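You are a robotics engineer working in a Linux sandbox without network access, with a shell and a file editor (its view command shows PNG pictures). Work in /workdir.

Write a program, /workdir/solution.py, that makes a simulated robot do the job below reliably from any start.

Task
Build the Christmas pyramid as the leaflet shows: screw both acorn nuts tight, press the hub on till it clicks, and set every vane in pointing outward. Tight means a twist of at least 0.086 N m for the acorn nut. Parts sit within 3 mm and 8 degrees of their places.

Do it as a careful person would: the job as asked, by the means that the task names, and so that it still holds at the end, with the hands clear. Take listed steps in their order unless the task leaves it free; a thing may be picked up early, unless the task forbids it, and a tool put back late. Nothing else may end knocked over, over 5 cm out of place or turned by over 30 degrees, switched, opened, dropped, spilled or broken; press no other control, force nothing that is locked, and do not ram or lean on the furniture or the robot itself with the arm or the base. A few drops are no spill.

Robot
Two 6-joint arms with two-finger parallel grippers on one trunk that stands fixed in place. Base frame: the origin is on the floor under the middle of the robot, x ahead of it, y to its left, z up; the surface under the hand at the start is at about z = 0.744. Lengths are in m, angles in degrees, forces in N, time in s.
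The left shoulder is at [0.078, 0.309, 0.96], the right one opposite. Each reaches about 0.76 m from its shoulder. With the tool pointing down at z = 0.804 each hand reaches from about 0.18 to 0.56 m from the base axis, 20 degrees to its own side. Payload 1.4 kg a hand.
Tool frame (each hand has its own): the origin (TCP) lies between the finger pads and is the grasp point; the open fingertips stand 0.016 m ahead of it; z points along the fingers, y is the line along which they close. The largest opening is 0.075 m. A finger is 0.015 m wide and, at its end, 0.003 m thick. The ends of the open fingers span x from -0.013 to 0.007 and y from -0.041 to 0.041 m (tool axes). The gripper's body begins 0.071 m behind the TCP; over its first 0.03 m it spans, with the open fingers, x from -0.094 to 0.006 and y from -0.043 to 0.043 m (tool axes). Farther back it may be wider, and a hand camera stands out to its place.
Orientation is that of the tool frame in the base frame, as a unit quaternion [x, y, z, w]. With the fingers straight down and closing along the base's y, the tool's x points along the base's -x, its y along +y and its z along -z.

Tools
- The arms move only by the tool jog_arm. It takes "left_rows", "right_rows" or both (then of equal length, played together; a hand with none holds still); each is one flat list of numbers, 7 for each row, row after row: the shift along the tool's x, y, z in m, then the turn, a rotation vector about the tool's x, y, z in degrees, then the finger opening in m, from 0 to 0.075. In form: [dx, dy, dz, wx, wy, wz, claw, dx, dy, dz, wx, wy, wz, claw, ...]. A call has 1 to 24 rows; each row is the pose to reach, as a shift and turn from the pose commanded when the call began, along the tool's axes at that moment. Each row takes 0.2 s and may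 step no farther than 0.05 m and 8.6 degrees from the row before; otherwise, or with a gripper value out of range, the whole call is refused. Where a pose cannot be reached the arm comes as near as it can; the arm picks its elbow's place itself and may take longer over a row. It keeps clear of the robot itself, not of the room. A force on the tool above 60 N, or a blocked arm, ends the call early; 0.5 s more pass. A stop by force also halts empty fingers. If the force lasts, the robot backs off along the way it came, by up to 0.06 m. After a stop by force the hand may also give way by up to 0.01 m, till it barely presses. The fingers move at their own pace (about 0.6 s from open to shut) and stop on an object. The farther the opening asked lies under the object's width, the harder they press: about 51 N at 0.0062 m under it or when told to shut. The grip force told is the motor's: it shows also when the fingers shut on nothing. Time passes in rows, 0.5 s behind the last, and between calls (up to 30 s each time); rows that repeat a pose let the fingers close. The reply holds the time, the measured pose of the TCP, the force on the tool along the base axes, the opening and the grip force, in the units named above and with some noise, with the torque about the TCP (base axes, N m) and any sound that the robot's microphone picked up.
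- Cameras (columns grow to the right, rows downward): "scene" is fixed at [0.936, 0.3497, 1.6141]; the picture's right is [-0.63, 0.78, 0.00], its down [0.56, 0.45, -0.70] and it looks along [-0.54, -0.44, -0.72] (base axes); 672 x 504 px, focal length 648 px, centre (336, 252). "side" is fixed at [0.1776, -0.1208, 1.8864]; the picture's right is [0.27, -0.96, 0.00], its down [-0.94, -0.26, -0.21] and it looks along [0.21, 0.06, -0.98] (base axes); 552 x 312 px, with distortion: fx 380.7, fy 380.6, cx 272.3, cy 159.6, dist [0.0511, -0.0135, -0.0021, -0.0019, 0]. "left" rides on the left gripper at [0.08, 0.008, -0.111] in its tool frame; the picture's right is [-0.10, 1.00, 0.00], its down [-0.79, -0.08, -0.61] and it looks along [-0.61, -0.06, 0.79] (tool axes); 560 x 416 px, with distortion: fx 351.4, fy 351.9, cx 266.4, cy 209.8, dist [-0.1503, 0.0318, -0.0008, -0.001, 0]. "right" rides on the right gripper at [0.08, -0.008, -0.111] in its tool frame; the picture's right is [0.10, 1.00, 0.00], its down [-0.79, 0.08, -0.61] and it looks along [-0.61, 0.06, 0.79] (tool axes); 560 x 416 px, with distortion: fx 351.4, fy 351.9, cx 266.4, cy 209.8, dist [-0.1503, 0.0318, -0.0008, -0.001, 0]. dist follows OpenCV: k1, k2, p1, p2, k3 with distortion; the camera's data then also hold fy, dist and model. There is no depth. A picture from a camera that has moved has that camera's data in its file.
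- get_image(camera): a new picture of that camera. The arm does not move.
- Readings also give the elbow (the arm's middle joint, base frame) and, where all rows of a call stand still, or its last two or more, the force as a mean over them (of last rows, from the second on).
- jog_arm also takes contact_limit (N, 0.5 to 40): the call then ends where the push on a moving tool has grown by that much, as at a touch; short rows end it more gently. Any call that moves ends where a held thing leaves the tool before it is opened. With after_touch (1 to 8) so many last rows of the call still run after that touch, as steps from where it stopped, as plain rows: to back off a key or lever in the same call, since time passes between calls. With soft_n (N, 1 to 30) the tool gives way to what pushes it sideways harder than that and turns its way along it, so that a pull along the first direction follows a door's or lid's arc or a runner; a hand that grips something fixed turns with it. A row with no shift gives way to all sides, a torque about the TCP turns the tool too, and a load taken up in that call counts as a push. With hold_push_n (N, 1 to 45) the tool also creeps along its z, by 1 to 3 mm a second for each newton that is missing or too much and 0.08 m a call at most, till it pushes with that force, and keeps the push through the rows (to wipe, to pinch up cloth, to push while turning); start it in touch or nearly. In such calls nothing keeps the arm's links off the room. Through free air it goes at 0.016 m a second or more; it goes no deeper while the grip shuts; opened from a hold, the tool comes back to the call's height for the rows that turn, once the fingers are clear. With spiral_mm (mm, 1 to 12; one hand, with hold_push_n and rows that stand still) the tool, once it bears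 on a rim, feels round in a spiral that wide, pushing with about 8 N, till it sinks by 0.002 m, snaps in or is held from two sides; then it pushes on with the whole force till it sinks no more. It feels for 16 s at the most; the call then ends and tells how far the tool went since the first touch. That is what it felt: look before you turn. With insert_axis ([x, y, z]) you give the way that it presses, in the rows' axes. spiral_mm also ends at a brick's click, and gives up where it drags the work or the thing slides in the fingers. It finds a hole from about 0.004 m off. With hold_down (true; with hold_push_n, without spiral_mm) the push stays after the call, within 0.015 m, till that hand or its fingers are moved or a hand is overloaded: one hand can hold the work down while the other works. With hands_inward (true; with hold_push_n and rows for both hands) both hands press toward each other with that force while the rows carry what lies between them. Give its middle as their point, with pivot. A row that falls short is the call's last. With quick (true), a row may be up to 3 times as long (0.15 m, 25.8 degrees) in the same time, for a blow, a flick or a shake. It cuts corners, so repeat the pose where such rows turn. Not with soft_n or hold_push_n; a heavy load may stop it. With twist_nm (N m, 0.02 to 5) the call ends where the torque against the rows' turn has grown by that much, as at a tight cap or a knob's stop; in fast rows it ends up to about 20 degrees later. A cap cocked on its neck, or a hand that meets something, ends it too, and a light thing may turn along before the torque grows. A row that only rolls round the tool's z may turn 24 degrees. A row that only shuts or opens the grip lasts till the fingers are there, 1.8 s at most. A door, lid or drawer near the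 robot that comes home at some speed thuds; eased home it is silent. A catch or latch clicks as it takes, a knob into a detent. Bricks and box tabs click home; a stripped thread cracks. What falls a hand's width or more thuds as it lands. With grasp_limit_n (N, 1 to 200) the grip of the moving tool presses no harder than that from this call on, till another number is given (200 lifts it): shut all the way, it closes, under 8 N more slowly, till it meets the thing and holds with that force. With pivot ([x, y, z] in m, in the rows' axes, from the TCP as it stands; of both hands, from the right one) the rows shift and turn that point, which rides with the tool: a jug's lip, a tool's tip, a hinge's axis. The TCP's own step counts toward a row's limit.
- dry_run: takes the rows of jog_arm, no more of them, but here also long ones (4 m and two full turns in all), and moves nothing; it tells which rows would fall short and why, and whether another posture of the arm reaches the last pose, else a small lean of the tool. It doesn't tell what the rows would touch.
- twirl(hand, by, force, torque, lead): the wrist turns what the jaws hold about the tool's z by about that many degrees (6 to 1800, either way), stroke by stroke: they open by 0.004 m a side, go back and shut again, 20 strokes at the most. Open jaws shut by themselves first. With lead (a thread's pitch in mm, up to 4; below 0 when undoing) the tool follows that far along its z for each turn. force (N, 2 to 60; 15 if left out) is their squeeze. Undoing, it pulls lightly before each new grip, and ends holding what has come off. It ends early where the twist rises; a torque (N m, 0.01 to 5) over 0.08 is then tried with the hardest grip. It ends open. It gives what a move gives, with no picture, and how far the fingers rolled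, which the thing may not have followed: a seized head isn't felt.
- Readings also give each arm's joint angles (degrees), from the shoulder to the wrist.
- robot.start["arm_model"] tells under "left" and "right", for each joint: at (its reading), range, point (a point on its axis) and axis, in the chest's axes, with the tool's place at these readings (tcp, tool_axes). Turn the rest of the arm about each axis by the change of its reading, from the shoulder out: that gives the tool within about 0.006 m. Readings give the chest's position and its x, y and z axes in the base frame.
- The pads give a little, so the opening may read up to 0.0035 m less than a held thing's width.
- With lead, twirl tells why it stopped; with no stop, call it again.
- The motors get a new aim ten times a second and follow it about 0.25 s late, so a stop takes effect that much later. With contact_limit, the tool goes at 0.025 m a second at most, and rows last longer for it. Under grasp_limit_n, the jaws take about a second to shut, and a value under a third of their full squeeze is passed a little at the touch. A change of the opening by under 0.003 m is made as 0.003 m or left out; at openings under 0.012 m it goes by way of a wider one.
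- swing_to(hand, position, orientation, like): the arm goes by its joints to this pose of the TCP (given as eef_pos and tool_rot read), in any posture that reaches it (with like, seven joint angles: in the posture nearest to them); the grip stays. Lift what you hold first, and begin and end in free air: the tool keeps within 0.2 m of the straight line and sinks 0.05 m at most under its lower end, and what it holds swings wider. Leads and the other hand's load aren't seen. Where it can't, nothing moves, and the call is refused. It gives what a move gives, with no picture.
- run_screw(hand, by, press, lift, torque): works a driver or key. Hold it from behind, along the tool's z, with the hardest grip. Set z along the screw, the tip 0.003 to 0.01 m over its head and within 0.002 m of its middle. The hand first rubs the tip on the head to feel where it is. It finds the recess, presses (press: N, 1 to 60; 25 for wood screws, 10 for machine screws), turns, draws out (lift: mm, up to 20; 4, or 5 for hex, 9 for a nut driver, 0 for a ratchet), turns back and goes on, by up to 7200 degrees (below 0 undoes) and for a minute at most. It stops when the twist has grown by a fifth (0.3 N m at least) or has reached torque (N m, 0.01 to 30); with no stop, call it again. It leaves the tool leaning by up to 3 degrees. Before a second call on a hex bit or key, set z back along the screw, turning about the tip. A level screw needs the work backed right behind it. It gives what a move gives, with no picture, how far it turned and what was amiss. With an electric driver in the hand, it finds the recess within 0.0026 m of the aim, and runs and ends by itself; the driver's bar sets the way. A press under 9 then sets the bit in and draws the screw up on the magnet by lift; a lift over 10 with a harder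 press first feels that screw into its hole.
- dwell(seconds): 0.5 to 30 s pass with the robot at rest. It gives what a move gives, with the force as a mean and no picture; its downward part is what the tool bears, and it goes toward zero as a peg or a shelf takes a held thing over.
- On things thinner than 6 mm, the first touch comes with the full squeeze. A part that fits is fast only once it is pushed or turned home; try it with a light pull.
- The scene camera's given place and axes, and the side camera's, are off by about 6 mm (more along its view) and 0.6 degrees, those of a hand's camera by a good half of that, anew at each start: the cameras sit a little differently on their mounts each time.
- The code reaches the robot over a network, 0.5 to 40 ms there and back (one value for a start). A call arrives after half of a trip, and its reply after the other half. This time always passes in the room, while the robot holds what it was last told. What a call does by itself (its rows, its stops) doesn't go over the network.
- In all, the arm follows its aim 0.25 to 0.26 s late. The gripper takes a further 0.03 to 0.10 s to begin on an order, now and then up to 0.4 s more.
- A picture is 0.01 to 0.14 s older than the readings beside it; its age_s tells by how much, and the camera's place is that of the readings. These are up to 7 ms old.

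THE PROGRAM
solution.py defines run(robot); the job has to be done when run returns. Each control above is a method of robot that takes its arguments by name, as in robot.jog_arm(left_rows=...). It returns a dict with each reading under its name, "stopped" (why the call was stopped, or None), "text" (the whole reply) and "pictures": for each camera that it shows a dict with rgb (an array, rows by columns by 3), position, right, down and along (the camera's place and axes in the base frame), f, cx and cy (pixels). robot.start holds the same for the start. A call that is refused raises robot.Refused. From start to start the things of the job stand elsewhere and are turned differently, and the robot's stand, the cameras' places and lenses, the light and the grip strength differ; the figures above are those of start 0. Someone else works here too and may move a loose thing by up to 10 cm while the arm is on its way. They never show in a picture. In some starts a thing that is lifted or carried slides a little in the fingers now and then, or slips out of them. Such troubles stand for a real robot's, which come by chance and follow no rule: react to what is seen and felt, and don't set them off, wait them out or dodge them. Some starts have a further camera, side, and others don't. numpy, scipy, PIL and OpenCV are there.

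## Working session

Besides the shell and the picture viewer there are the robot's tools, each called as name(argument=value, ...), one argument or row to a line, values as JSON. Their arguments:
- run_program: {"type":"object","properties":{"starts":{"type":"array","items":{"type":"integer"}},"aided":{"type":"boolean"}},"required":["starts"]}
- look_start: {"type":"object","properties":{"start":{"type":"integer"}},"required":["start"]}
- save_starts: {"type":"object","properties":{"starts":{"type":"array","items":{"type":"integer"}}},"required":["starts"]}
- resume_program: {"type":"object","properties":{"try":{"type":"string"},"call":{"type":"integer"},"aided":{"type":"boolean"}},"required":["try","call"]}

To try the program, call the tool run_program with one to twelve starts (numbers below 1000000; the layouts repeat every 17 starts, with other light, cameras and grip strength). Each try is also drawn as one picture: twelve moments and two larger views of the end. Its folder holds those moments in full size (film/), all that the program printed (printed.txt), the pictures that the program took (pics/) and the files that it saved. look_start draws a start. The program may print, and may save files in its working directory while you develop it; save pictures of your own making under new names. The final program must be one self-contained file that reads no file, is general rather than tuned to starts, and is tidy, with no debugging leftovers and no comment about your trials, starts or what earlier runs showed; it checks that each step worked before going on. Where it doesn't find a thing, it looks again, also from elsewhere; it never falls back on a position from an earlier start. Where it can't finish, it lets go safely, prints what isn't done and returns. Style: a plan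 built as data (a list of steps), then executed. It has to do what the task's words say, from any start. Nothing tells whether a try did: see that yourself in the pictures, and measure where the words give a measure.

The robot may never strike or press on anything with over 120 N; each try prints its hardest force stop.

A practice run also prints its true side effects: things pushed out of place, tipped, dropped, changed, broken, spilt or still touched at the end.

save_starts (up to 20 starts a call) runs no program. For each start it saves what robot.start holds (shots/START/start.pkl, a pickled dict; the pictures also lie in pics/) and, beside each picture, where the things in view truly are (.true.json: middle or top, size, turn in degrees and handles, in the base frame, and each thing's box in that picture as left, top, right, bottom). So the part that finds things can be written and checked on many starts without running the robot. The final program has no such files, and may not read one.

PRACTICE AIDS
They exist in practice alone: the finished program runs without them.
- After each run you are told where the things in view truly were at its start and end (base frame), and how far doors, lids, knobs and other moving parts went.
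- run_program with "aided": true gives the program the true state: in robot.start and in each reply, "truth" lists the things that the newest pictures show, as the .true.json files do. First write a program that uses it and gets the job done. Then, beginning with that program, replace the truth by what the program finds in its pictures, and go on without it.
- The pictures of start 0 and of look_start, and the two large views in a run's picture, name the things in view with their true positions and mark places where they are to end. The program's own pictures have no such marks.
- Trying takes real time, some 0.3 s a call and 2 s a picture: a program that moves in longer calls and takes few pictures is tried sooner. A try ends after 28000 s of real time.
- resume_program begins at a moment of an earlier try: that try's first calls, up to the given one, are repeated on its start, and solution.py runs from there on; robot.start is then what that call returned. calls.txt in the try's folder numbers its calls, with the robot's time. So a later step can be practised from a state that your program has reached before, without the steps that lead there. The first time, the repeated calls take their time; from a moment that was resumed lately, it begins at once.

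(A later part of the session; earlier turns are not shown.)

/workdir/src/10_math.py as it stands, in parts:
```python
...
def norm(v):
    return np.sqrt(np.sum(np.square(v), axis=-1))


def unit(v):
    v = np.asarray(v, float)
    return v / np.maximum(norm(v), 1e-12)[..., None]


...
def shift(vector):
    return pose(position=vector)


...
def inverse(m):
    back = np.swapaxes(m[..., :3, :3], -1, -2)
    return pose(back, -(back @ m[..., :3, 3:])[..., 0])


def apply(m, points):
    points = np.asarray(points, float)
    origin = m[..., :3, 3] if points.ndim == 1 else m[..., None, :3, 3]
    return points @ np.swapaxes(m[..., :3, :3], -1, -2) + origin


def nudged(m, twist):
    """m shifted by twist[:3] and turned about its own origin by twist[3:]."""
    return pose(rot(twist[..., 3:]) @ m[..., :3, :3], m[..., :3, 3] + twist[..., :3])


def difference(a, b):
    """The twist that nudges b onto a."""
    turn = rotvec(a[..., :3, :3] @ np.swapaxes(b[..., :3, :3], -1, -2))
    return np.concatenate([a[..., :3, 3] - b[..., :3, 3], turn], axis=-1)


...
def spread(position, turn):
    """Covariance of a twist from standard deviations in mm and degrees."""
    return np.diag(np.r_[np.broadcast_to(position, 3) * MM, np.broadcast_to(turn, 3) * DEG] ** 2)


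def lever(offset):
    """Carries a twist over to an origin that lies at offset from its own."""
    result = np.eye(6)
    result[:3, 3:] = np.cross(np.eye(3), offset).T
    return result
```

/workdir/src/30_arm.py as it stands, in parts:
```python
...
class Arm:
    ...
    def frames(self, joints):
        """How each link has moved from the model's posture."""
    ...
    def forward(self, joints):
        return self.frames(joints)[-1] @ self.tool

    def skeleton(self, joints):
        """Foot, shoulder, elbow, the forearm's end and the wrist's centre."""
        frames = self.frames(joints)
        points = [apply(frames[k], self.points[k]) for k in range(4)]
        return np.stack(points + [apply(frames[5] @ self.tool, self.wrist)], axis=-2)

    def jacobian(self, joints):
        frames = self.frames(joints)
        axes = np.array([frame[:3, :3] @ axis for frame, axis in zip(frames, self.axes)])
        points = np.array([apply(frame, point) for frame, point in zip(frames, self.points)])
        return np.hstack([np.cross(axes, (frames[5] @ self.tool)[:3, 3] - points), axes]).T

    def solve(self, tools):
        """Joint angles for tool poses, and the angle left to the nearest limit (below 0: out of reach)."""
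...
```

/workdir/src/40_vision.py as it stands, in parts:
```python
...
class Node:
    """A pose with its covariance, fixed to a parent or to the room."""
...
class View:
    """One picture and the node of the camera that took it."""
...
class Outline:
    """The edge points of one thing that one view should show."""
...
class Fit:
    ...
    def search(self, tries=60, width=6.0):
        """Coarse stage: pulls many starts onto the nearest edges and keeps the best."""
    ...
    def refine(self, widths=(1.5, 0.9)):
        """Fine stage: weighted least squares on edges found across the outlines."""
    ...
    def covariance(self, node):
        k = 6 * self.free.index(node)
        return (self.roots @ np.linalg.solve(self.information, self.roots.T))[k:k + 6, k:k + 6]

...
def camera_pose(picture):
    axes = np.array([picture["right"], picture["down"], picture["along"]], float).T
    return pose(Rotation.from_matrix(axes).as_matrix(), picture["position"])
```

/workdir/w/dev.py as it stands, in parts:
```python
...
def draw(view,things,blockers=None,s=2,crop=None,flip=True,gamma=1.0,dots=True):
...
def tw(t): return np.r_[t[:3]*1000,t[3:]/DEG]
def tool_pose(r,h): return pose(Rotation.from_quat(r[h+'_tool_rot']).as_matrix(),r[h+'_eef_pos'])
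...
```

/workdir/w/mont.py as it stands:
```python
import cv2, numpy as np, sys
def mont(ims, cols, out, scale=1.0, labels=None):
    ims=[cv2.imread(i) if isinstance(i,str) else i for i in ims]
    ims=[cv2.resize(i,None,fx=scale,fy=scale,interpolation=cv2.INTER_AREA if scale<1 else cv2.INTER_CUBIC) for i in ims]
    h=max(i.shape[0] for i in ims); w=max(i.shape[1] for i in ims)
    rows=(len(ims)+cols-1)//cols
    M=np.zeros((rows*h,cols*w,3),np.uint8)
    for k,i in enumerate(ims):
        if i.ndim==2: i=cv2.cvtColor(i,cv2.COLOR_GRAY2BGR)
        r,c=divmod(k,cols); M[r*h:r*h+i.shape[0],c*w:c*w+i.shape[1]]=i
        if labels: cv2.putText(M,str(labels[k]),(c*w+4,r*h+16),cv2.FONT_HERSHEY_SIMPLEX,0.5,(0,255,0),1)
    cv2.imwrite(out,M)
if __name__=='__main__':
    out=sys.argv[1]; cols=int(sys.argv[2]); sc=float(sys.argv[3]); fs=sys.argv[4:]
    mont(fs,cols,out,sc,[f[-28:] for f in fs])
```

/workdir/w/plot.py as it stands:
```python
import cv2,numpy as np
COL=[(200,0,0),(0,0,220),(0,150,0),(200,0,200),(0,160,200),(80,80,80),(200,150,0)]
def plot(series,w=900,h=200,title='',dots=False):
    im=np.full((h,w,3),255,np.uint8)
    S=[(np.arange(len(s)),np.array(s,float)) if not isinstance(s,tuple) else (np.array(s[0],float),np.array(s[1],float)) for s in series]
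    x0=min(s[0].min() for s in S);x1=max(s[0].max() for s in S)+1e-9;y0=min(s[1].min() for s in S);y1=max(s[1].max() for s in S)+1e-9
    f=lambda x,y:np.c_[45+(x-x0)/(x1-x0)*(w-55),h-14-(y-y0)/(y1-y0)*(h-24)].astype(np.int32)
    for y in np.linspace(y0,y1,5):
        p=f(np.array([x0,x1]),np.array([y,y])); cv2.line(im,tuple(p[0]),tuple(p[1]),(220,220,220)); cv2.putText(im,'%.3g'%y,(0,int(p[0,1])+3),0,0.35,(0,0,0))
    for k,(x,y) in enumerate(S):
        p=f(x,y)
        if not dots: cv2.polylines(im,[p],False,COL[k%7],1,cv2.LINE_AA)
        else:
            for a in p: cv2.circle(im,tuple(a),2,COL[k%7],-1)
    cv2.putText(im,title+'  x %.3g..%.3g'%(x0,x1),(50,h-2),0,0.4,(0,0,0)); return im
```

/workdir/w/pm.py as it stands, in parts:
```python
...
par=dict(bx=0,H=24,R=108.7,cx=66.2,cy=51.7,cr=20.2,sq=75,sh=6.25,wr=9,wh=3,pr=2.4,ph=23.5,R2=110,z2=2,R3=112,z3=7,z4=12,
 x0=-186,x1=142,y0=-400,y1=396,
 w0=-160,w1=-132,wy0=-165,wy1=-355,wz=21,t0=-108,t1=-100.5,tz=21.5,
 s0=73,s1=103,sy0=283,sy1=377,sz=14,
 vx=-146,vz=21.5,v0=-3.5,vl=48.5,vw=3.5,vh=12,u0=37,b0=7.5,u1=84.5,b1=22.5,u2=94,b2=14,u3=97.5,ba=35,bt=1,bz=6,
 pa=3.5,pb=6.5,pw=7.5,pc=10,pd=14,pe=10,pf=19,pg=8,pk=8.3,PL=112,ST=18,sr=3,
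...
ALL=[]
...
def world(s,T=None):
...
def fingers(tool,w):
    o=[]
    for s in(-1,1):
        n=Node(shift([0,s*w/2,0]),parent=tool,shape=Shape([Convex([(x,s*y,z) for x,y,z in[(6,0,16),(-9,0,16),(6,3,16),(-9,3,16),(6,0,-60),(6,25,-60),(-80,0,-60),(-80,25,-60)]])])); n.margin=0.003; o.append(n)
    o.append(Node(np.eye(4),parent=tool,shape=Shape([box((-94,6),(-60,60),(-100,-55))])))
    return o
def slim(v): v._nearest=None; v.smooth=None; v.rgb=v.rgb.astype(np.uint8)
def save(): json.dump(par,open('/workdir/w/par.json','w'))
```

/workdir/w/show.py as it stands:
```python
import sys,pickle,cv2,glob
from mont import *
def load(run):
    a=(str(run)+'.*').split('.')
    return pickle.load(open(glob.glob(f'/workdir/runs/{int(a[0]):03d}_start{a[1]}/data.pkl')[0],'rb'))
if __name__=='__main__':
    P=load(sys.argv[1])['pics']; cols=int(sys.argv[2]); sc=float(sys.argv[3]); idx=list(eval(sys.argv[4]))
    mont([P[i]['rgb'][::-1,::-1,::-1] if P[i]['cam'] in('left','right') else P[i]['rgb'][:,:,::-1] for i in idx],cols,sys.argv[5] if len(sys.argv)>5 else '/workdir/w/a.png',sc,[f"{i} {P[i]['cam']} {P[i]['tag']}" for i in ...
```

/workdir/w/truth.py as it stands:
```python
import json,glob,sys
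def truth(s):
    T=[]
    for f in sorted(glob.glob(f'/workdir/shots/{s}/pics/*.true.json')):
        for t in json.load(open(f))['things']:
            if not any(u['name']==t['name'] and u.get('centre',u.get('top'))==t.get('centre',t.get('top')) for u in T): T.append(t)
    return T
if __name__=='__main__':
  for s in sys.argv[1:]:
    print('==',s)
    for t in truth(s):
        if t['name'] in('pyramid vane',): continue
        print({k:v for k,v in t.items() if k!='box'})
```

View /workdir/w/a.png

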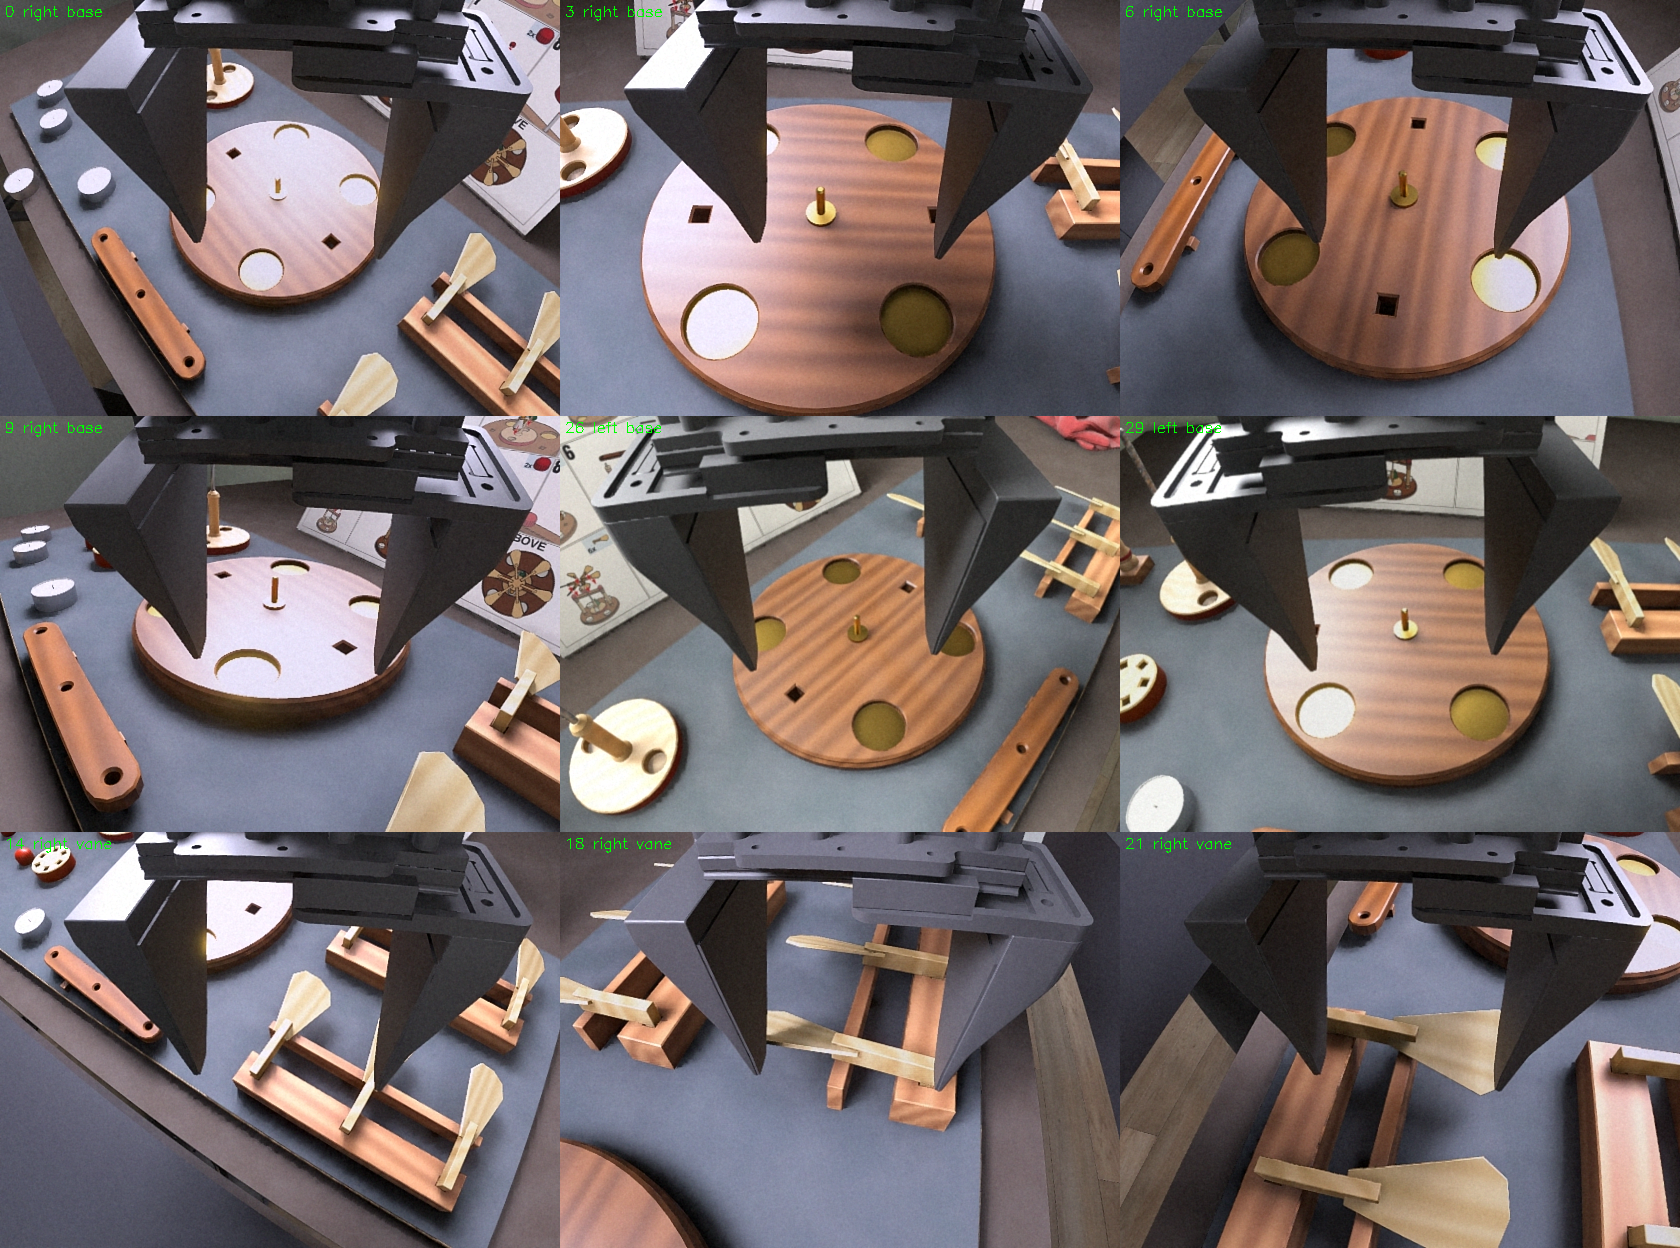

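```bash
cd /workdir && cat > w/t5.py <<'EOF'
from pm import *
from scipy.optimize import least_squares
par.update(t0=-108,t1=-100.5,H=16,tz=21,wz=20.5)
out={}
for run,s in(('8.22',22),('8.6',6),('8.9',9),('5.5',5)):
    P=load(run)['pics']; ALL.clear(); K,W=world(s)
    st=pickle.load(open(f'shots/{s}/start.pkl','rb')); A={h:Arm(st,h) for h in HANDS}
    if run=='5.5': W=[w for w in W if w.name not in('beam','carousel')]
    for h in HANDS:
        idx=[i for i,p in enumerate(P) if p['cam']==h and p['tag'] not in('grip','own')]
        def model(x,p):
            T0=tool_pose(p['r'],h); m=inverse(T0)@camera_pose(p); q=A[h].solve(T0)[0]
            return A[h].forward(q+x[:6])@nudged(m,x[6:12])
        x=np.zeros(12)
        for it in range(2):
            R={}
            for i in idx:
                p=P[i]; cam=Node(model(x,p),spread(10,3) if it==0 else spread(4,.8)); v=View(p,cam)
                tool=Node(inverse(camera_pose(p))@tool_pose(p['r'],h),parent=cam)
                F=Fit([v],W,[cam],W+fingers(tool,p['r'][h+'_gripper_width'])).search(100 if it==0 else 30,8 if it==0 else 4).refine()
                R[i]=(cam.pose,F.quality,F.count,F.covariance(cam))
            good=[i for i in idx if R[i][1]>.5 and R[i][2]>100]
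            def res(x): return np.concatenate([tw(difference(model(x,P[i])@shift([0,0,.25]),R[i][0]@shift([0,0,.25])))/[1,1,1,.3,.3,.3] for i in good]+[x[:6]/3/DEG,tw(x[6:])/[3,3,3,.4,.4,.4]])
            so=least_squares(res,x,x_scale=1e-3,loss='soft_l1'); x=so.x
            print(run,h,len(good),len(idx),'q',np.median([R[i][1] for i in idx]).round(2),x[:6]/DEG,tw(x[6:]),'rms',np.median(np.abs(so.fun[:-12].reshape(-1,6)),0)*1.48*[1,1,1,.3,.3,.3],flush=True)
        for i in idx: out[run,i]=R[i]+(model(x,P[i]),)
pickle.dump(out,open('w/cams.pkl','wb'))
EOF
time python3 w/t5.py
```

```text
8.22 left 30 30 q 0.73 [ 0.89 -0.93  2.21 -2.8   1.58  2.43] [-2.23  0.94 -1.57  0.15 -0.09 -0.08] rms [0.75 1.03 1.13 0.24 0.19 0.21]
8.22 left 30 30 q 0.72 [ 0.89 -0.93  2.21 -2.81  1.59  2.44] [-2.19  0.91 -1.61  0.15 -0.09 -0.07] rms [0.75 1.06 1.1  0.23 0.2  0.21]
8.22 right 42 42 q 0.69 [-0.25  1.2  -0.69  2.11  0.89 -1.61] [ 0.05 -1.44 -1.56  0.3  -0.4   0.02] rms [2.11 4.5  2.04 0.3  0.31 0.22]
8.22 right 42 42 q 0.7 [-0.28  1.22 -0.75  2.17  0.89 -1.65] [ 0.01 -1.33 -1.33  0.3  -0.41  0.02] rms [2.34 4.54 2.05 0.31 0.31 0.23]
8.6 left 28 30 q 0.69 [-0.04  1.1  -1.05  1.79  0.88 -2.12] [-2.57 -0.54 -4.4  -0.05 -0.26  0.05] rms [0.97 2.93 1.04 0.23 0.22 0.14]
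8.6 left 30 30 q 0.69 [-0.14  1.03 -1.02  1.81  0.71 -2.24] [-2.81 -0.94 -4.03 -0.18 -0.22  0.06] rms [0.73 2.59 1.21 0.2  0.21 0.14]
8.6 right 42 42 q 0.7 [-0.41  0.06  0.83 -1.25 -0.71  1.76] [ 3.66 -2.49 -1.01 -0.14 -0.4   0.09] rms [1.13 1.24 1.   0.27 0.29 0.22]
8.6 right 42 42 q 0.7 [-0.42  0.06  0.84 -1.25 -0.72  1.75] [ 3.69 -2.46 -1.   -0.13 -0.41  0.09] rms [1.15 1.34 1.02 0.27 0.27 0.22]
8.9 left 30 30 q 0.73 [-0.61  2.07 -3.65  4.74  0.89 -3.56] [-3.2   0.92  1.   -0.09  0.46  0.  ] rms [2.02 2.95 1.57 0.26 0.19 0.19]
8.9 left 30 30 q 0.73 [-0.6   2.07 -3.7   4.79  0.88 -3.54] [-3.29  0.76  1.13 -0.1   0.47  0.01] rms [2.07 3.04 1.58 0.24 0.19 0.2 ]
8.9 right 40 42 q 0.71 [-0.41  1.19 -2.1   4.72 -1.01 -1.86] [-10.74   3.22   8.57  -0.13   0.56  -0.1 ] rms [1.52 8.05 4.27 0.33 0.19 0.31]
8.9 right 42 42 q 0.71 [-0.35  1.13 -2.07  4.76 -0.96 -1.78] [-10.77   2.59   9.    -0.18   0.58  -0.09] rms [1.14 8.21 4.33 0.38 0.17 0.31]
5.5 left 20 20 q 0.68 [ 1.05 -0.59  0.67 -1.18  1.85  2.45] [ 3.   -2.75 -2.26 -0.12 -0.32  0.05] rms [0.96 1.36 1.77 0.24 0.3  0.17]
5.5 left 20 20 q 0.68 [ 1.   -0.6   0.77 -1.28  1.85  2.42] [ 2.75 -3.14 -2.67 -0.15 -0.3   0.06] rms [1.46 1.31 1.83 0.21 0.3  0.12]
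5.5 right 21 23 q 0.69 [-0.55  1.31 -2.22  3.36  1.43 -1.53] [ 0.92 -1.74  1.68  0.28  0.01  0.03] rms [1.27 2.02 1.93 0.33 0.58 0.24]
5.5 right 22 23 q 0.69 [-0.55  1.46 -2.07  3.07  1.43 -1.54] [ 0.86 -1.85  0.52  0.26  0.03  0.03] rms [1.43 2.15 2.01 0.33 0.52 0.25]
real	2m14.291s
user	2m13.644s
sys	0m0.617s
```

```bash
cd /workdir && cat > w/t6.py <<'EOF'
from pm import *
out=pickle.load(open('w/cams.pkl','rb'))
D=[]
for run,s in(('8.22',22),('8.6',6),('8.9',9),('5.5',5)):
    P=load(run)['pics']
    st=pickle.load(open(f'shots/{s}/start.pkl','rb')); A={h:Arm(st,h) for h in HANDS}
    for h in HANDS:
        rows=[]
        for i,p in enumerate(P):
            if p['cam']==h and (run,i) in out and out[run,i][1]>.5 and out[run,i][2]>150:
                T0=tool_pose(p['r'],h); C=camera_pose(p)
                rows.append(dict(i=i,tag=p['tag'],T0=T0,C=C,true=out[run,i][0],cov=out[run,i][3],q=A[h].solve(T0)[0],qr=np.radians(p['r'][h+'_joint angles'])[A[h].moving],qc=A[h].solve(p['cmd'])[0],F=p['r'][h+'_ft_force'],M=p['r'][h+'_wrist_torque']))
        D.append((run,h,{k:st[k] for k in('arm_model','chest axes','chest position')},rows))
pickle.dump(D,open('w/cal.pkl','wb'))
EOF
python3 w/t6.py; cat > w/t7.py <<'EOF'
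from dev import *
D=pickle.load(open('w/cal.pkl','rb'))
def cols(A,r):
    q=r['q']; T=A.forward(q); C=r['C']; pt=apply(C,[0,0,.2])
    J=lever(pt-T[:3,3])@A.jacobian(q)
    sk=A.skeleton(q); fr=A.frames(q); ax=np.array([f[:3,:3]@a for f,a in zip(fr,A.axes)]); pts=np.array([apply(f,a) for f,a in zip(fr,A.points)])
    ms=[(1,(sk[1]+sk[2])/2,1.4),(2,(sk[2]+sk[3])/2,1.0),(3,(sk[3]+sk[4])/2,.45),(4,sk[4],.4),(5,apply(T,[-.04,0,-.09]),.7)]
    g=np.array([sum(m*9.81*np.cross(p-pts[k],-Z)@ax[k] for j,p,m in ms if j>=k) for k in range(6)])
    r['g']=g
    Rm=np.kron(np.eye(2),T[:3,:3])
    o=dict(off=(J,2*DEG),mount=(lever(pt-C[:3,3])@Rm,np.r_[[.003]*3,[.4*DEG]*3]),
      basep=(np.eye(6)[:,:3],.005),baser=(lever(pt-A.foot)[:,3:5],.5*DEG),gain=(J*(q-A.at),.02),sag=(J*g,np.array([1,.3,.3,1,1,1])*DEG),
      sin=(np.hstack([J*np.sin(q),J*np.cos(q)]),.5*DEG),sin2=(np.hstack([J*np.sin(2*q),J*np.cos(2*q)]),.3*DEG),
      lash=(J*np.tanh((r['qc']-q-A.mean)/(.2*DEG)),.3*DEG),glash=(J*np.tanh(g/.03),.3*DEG),
      len=(np.array([np.r_[unit(b-a),0,0,0] for a,b in((sk[1],sk[2]),(sk[2],sk[3]),(sk[3],sk[4]))]).T,.002))
    return o,pt
def fit(A,rows,names,show=False):
    A.mean=np.mean([r['qc']-r['q'] for r in rows],0)
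    x0=np.zeros(6)
    for it in range(2):
        M=[];y=[];Wt=[]
        for r in rows:
            r2=dict(r,q=r['q']+x0,qc=r['qc']+x0); r2['C']=A.forward(r2['q'])@inverse(A.forward(r['q']))@r['C']
            c,pt=cols(A,r2); r['g']=r2['g']
            M.append(np.hstack([c[n][0]*c[n][1] for n in names])); y.append(difference(r['true']@shift([0,0,.2]),r2['C']@shift([0,0,.2]))+c['off'][0]@x0)
            L=lever(pt-r2['C'][:3,3]); cov=L@r['cov']@L.T*4+spread(.3,.06)
            Wt.append(np.linalg.inv(np.linalg.cholesky(cov)))
        M=np.array(M);y=np.array(y);Wt=np.array(Wt); w=np.ones(len(y))
        for k in range(5):
            a=((Wt@M)*w[:,None,None]).reshape(-1,M.shape[2]);b=((Wt@y[...,None])*w[:,None,None]).ravel()
            H=a.T@a+np.eye(a.shape[1]); x=np.linalg.solve(H,a.T@b); e=y-M@x; chi=norm((Wt@e[...,None])[...,0]); w=1/np.sqrt(1+(chi/np.median(chi)/2)**2)
        x0=x[:6]*2*DEG
    e=np.array([tw(t) for t in e])
    if show:
        k=0;sd=np.sqrt(np.diag(np.linalg.inv(H)))
        for n in names:
            m=c[n][0].shape[1]; v=x[k:k+m]*c[n][1]; print('    ',n,tw(v) if n=='mount' else v*1000 if n in('basep','len') else v*100 if n=='gain' else v/DEG, ' relsd',sd[k:k+m]); k+=m
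    return e,np.median(chi)
if __name__=='__main__':
  for names in('off mount','off mount basep','off mount basep baser','off mount basep gain','off mount basep sag','off mount basep lash','off mount basep glash','off mount basep len','off mount basep sin','off mount basep baser gain sag lash glash len sin sin2'):
    E=[fit(Arm(st,h),rows,names.split()) for run,h,st,rows in D]
    print(f'{names:30s}',np.array([e[1] for e in E]),np.median(np.abs(np.vstack([e[0] for e in E])),0)*1.48)
EOF
python3 w/t7.py
```

```text
off mount                      [ 4.95 12.37  7.11  6.01  7.47 21.67  4.49  8.93] [1.73 2.42 1.68 0.27 0.34 0.22]
off mount basep                [4.33 6.07 5.81 5.79 4.83 9.34 3.26 5.52] [1.08 1.22 0.92 0.27 0.33 0.23]
off mount basep baser          [3.79 4.82 4.94 5.15 4.1  7.28 2.42 4.48] [0.95 1.19 0.65 0.19 0.2  0.2 ]
off mount basep gain           [3.26 4.89 4.4  4.48 3.66 7.19 2.91 5.26] [0.77 0.88 0.8  0.24 0.27 0.17]
off mount basep sag            [3.47 4.41 4.64 5.03 3.7  9.28 2.85 5.4 ] [0.85 1.04 0.84 0.2  0.24 0.21]
off mount basep lash           [3.25 5.09 4.21 3.77 3.24 8.34 3.23 5.46] [0.9  0.76 0.87 0.25 0.3  0.13]
off mount basep glash          [3.95 5.31 5.65 5.18 4.15 8.67 3.24 5.3 ] [0.88 1.25 0.85 0.23 0.29 0.2 ]
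off mount basep len            [3.78 5.2  5.29 5.05 4.18 7.61 3.22 5.17] [0.86 0.94 0.85 0.28 0.28 0.21]
off mount basep sin            [3.27 4.6  4.19 4.47 3.45 7.05 2.8  5.24] [0.76 0.85 0.77 0.22 0.24 0.17]
off mount basep baser gain sag lash glash len sin sin2 [1.41 2.21 1.59 2.05 1.3  3.08 1.59 3.58] [0.41 0.45 0.42 0.11 0.11 0.09]
```

```bash
cd /workdir && cat > w/t8.py <<'EOF'
from t7 import *
full='off mount basep baser gain sag lash glash len sin sin2'.split()
for drop in ['']+full[2:]+['sin sin2','sin sin2 gain','sin sin2 gain len','sin sin2 gain len baser']:
    names=[n for n in full if n not in drop.split()]
    E=[fit(Arm(st,h),rows,names) for run,h,st,rows in D]
    print(f'-{drop:30s}',np.array([e[1] for e in E]),np.median(np.abs(np.vstack([e[0] for e in E])),0)*1.48)
for run,h,st,rows in D[:6]:
    print(run,h); e,_=fit(Arm(st,h),rows,'off mount basep baser sag lash glash len'.split(),True)
    if run=='8.6' and h=='right':
        for r,x in zip(rows,e):
            if r['tag']=='fine':print(r['i'],x,(r['qc']-r['q'])/DEG,r['g'])
EOF
python3 w/t8.py
```

```text
-                               [1.41 2.21 1.59 2.05 1.3  3.08 1.59 3.58] [0.41 0.45 0.42 0.11 0.11 0.09]
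-basep                          [2.39 4.79 2.8  2.22 2.55 6.43 2.05 5.22] [0.51 0.93 0.47 0.17 0.15 0.2 ]
-baser                          [2.16 3.17 2.82 2.49 2.14 5.42 1.95 3.97] [0.53 0.5  0.61 0.19 0.17 0.1 ]
-gain                           [1.38 2.19 1.59 1.99 1.29 3.07 1.63 3.6 ] [0.4  0.44 0.41 0.11 0.11 0.08]
-sag                            [1.39 2.28 1.52 2.12 1.31 3.09 1.7  3.72] [0.44 0.45 0.41 0.1  0.12 0.09]
-lash                           [1.94 2.86 3.02 3.21 2.37 4.48 2.13 4.73] [0.58 0.85 0.46 0.11 0.13 0.12]
-glash                          [1.43 2.26 1.68 2.2  1.47 3.22 1.58 3.6 ] [0.44 0.44 0.43 0.11 0.12 0.09]
-len                            [1.43 2.23 1.66 2.17 1.29 3.25 1.52 3.61] [0.4  0.45 0.45 0.11 0.12 0.09]
-sin                            [1.4  2.25 1.6  2.04 1.29 3.08 1.59 3.59] [0.41 0.44 0.42 0.11 0.11 0.09]
-sin2                           [1.45 2.26 1.57 1.91 1.32 3.18 1.72 3.52] [0.43 0.43 0.41 0.11 0.12 0.09]
-sin sin2                       [1.53 2.38 1.58 2.07 1.39 3.24 1.69 3.54] [0.44 0.41 0.41 0.11 0.12 0.08]
-sin sin2 gain                  [1.5  2.41 1.89 2.05 1.47 3.23 1.65 3.7 ] [0.44 0.44 0.4  0.11 0.13 0.1 ]
-sin sin2 gain len              [1.52 2.37 1.96 2.54 1.43 4.91 1.58 3.66] [0.52 0.49 0.47 0.11 0.13 0.1 ]
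-sin sin2 gain len baser        [2.23 3.56 3.53 2.77 2.78 7.51 2.19 4.19] [0.61 0.54 0.71 0.21 0.2  0.12]
8.22 left
     off [ 0.58 -0.22 -0.12 -1.15  1.51  2.05]  relsd [0.03 0.21 0.37 0.17 0.03 0.19]
     mount [-3.71  1.8   2.94  0.33  0.17 -0.17]  relsd [0.1  0.29 0.28 0.14 0.14 0.94]
     basep [-4.95  0.01 -3.02]  relsd [0.07 0.07 0.4 ]
     baser [ 0.02 -0.58]  relsd [0.12 0.17]
     sag [ 0.    0.05 -0.02  0.59  0.81  0.01]  relsd [1.   0.06 0.42 0.22 0.31 1.  ]
     lash [-0.18 -0.04 -0.04 -0.04 -0.04 -0.01]  relsd [0.06 0.09 0.07 0.06 0.07 0.07]
     glash [ 0.   -0.   -0.    0.06  0.04  0.05]  relsd [1.   0.99 0.99 0.08 0.09 0.39]
     len [ 0.04 -0.59  0.04]  relsd [0.3  0.39 0.75]
8.22 right
     off [ 0.28  0.05 -0.1   2.9   0.77 -1.04]  relsd [0.02 0.17 0.17 0.08 0.02 0.19]
     mount [ 4.26 -0.84 -1.81  0.18 -0.47 -0.02]  relsd [0.06 0.28 0.17 0.09 0.09 0.94]
     basep [12.47  1.24 -5.85]  relsd [0.06 0.05 0.22]
     baser [-0.02 -0.79]  relsd [0.08 0.13]
     sag [0.   0.04 0.06 0.42 0.74 0.07]  relsd [1.   0.03 0.16 0.11 0.24 0.99]
     lash [-0.19 -0.04 -0.01 -0.02 -0.05 -0.05]  relsd [0.05 0.04 0.03 0.05 0.05 0.06]
     glash [ 0.    0.   -0.    0.1   0.06  0.2 ]  relsd [1.   0.99 0.99 0.09 0.08 0.3 ]
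     len [-1.06 -0.67 -1.7 ]  relsd [0.16 0.25 0.45]
8.6 left
     off [ 0.34  0.18  0.27  1.61  0.73 -1.69]  relsd [0.02 0.2  0.26 0.09 0.02 0.19]
     mount [-0.65  0.15 -3.88  0.16 -0.02  0.07]  relsd [0.09 0.29 0.25 0.12 0.12 0.94]
     basep [ 7.91 -1.01 -0.36]  relsd [0.1  0.08 0.34]
     baser [ 0.08 -0.78]  relsd [0.14 0.18]
     sag [ 0.    0.05 -0.06  0.69  1.43  0.07]  relsd [1.   0.04 0.28 0.17 0.32 1.  ]
     lash [-0.18 -0.06 -0.04 -0.03 -0.05  0.  ]  relsd [0.04 0.04 0.05 0.08 0.06 0.09]
     glash [0.   0.   0.01 0.06 0.01 0.23]  relsd [1.   0.99 0.99 0.08 0.09 0.38]
     len [-0.45 -0.43  0.26]  relsd [0.19 0.3  0.64]
8.6 right
     off [-0.38 -0.01  0.2  -0.96 -0.76  1.76]  relsd [0.02 0.17 0.18 0.07 0.02 0.19]
     mount [ 1.23 -2.4   0.72 -0.12 -0.1   0.15]  relsd [0.07 0.28 0.18 0.11 0.1  0.94]
     basep [-1.97 -0.59 -2.18]  relsd [0.07 0.05 0.23]
     baser [ 0.11 -0.66]  relsd [0.09 0.16]
     sag [0.   0.04 0.02 0.37 0.25 0.06]  relsd [1.   0.02 0.17 0.13 0.29 1.  ]
     lash [-0.19 -0.04 -0.01 -0.01 -0.07 -0.03]  relsd [0.04 0.03 0.04 0.05 0.05 0.07]
     glash [ 0.   -0.    0.    0.12  0.08  0.15]  relsd [1.   0.99 0.99 0.1  0.09 0.32]
     len [-1.02 -0.6  -0.38]  relsd [0.11 0.2  0.46]
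32 [-0.21  0.19  0.23 -0.1  -0.06 -0.19] [-0.29  0.53 -0.19  0.05 -0.26 -0.03] [ 0.   12.31  5.42  0.35 -0.   -0.  ]
33 [ 0.24  0.21 -0.18 -0.05  0.04 -0.09] [-0.08 -0.95  0.68 -0.49 -0.2   0.29] [ 0.   12.23  5.36  0.32 -0.   -0.  ]
34 [ 0.2  -0.32 -0.06 -0.14  0.09 -0.42] [0.08 0.4  0.2  0.03 0.17 0.2 ] [ 0.   12.35  5.41  0.35 -0.02 -0.  ]
35 [ 0.18  0.17 -0.01 -0.1  -0.01 -0.01] [-0.21 -1.26  0.97 -0.61  0.04 -0.21] [ 0.   12.13  5.36  0.33 -0.02 -0.  ]
36 [-1.31 -0.9   0.65 -0.19 -0.14 -0.21] [ 0.03 -1.09  0.48 -0.29  0.44 -0.24] [ 0.   12.12  5.42  0.4  -0.02 -0.  ]
37 [-0.59 -0.09  0.67 -0.07 -0.3  -0.04] [-0.34  0.52 -0.37  0.27 -0.13 -0.17] [ 0.   12.2   5.44  0.39 -0.02 -0.  ]
38 [ 0.34 -0.04 -0.2  -0.12  0.05 -0.04] [ 0.16 -1.01  0.32 -0.36 -0.09  0.37] [ 0.   11.97  5.36  0.36 -0.02 -0.  ]
39 [-0.08 -0.24 -0.02 -0.02 -0.02 -0.24] [ 0.12  0.4  -0.74  0.22 -0.36 -0.46] [ 0.   12.03  5.41  0.39 -0.01 -0.  ]
40 [-2.05 -0.33  0.98 -0.14 -0.02 -0.2 ] [ 0.    0.98 -1.35  0.75 -0.09  0.41] [ 0.   12.55  5.42  0.35 -0.01 -0.  ]
41 [-2.5  -0.36  0.68 -0.15 -0.05 -0.14] [-0.12 -1.25  0.66 -0.35 -0.23 -0.39] [ 0.   12.09  5.36  0.37 -0.01 -0.  ]
42 [ 0.09  0.16  0.07 -0.11  0.08  0.01] [ 0.21 -0.83 -0.48  0.53  0.35  0.45] [ 0.   12.06  5.35  0.34 -0.02 -0.  ]
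43 [ 0.36  0.28 -0.18 -0.09  0.15  0.1 ] [-0.31 -1.29  0.85 -0.66 -0.35 -0.31] [ 0.   11.88  5.36  0.39 -0.01 -0.  ]
8.9 left
     off [-0.13  0.02 -0.    3.74  0.6  -2.99]  relsd [0.03 0.28 0.48 0.19 0.02 0.19]
     mount [ 0.77  1.08 -4.23  0.05  0.3   0.08]  relsd [0.1  0.29 0.31 0.13 0.13 0.94]
     basep [13.71 -4.3  -4.21]  relsd [0.13 0.11 0.52]
     baser [ 0.25 -0.6 ]  relsd [0.19 0.25]
     sag [ 0.    0.04 -0.09  0.66  0.46  0.05]  relsd [1.   0.07 0.49 0.26 0.33 1.  ]
     lash [-0.19 -0.05 -0.01 -0.02 -0.07 -0.04]  relsd [0.05 0.06 0.05 0.07 0.07 0.08]
     glash [ 0.    0.   -0.    0.05  0.07  0.13]  relsd [1.   0.99 0.99 0.08 0.1  0.39]
     len [-0.6  -0.14 -0.28]  relsd [0.37 0.51 0.76]
8.9 right
     off [-0.18  1.51 -0.05  4.55 -0.56 -1.72]  relsd [0.02 0.17 0.18 0.09 0.02 0.19]
     mount [-2.78  1.91  1.69  0.12 -0.3  -0.17]  relsd [0.07 0.28 0.18 0.1  0.09 0.94]
     basep [22.31  0.68 -1.41]  relsd [0.06 0.05 0.28]
     baser [ 0.88 -1.37]  relsd [0.07 0.15]
     sag [ 0.   -0.01 -0.01  0.32  0.34  0.01]  relsd [1.   0.03 0.19 0.15 0.32 1.  ]
     lash [-0.2  -0.06 -0.01 -0.03 -0.06 -0.07]  relsd [0.04 0.03 0.04 0.07 0.05 0.06]
     glash [ 0.    0.03 -0.    0.14  0.11  0.02]  relsd [1.   0.99 0.99 0.1  0.1  0.34]
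     len [-4.83 -3.03  0.35]  relsd [0.12 0.24 0.52]
```

```bash
cd /workdir && cat > w/g.py <<'EOF'
from pm import *
out=pickle.load(open('w/cams.pkl','rb'))
def getjobs(runs,sel=lambda run,i,p:True,cov=(4,.8)):
    jobs=[]
    for run in runs:
        s=int(run.split('.')[1]); P=load(run)['pics']; K,W=world(s)
        for i,p in enumerate(P):
            if (run,i) not in out or not sel(run,i,p): continue
            h=p['cam']; cam=Node(out[run,i][0] if out[run,i][1]>.5 else out[run,i][4],spread(*cov)); v=View(p,cam); slim(v)
            tool=Node(inverse(camera_pose(p))@tool_pose(p['r'],h),parent=cam)
            Wi=[w for w in W if not(run=='5.5' and (w.name=='beam' and i>12 or w.name=='carousel' and i>32))]
            F=Fit([v],Wi,[cam],Wi+fingers(tool,p['r'][h+'_gripper_width'])); F.key=(run,i); F.K=K; jobs.append(F)
    return jobs
def best(jobs,name,n,r,s,minfrac=.6,things=None,off=(0,0,0)):
    c=[]
    for F in jobs:
        for t in F.things:
            if t.name==name:
                o=Outline(F.views[0],t,F.blockers)
                if len(o.points)>minfrac*o.whole: c.append((norm(t.middle-F.views[0].camera.position),F,t))
    c.sort(key=lambda a:a[0]); ims=[];lab=[]
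    for d,F,t in c[:n]:
        rr=min(int(r*MM/d*351),207); ims.append(draw(F.views[0],[t] if things is None else things,F.blockers,s=s/rr/2,crop=(t.middle+np.array(off)*MM,rr))); lab.append(F.key)
    return ims,lab
EOF
cat > w/t9.py <<'EOF'
from g import *
par.update(t0=-108,t1=-100.5,H=16,tz=21,wz=20.5); save()
jobs=getjobs(['5.5','8.22'],lambda r,i,p:p['tag']!='fine')
a,l=best(jobs,'vane',8,60,480); b,m=best(jobs,'pillar',4,75,480)
mont(a+b,4,'w/a.png',1,l+m)
EOF
python3 w/t9.py
```

```text
(no output)
```

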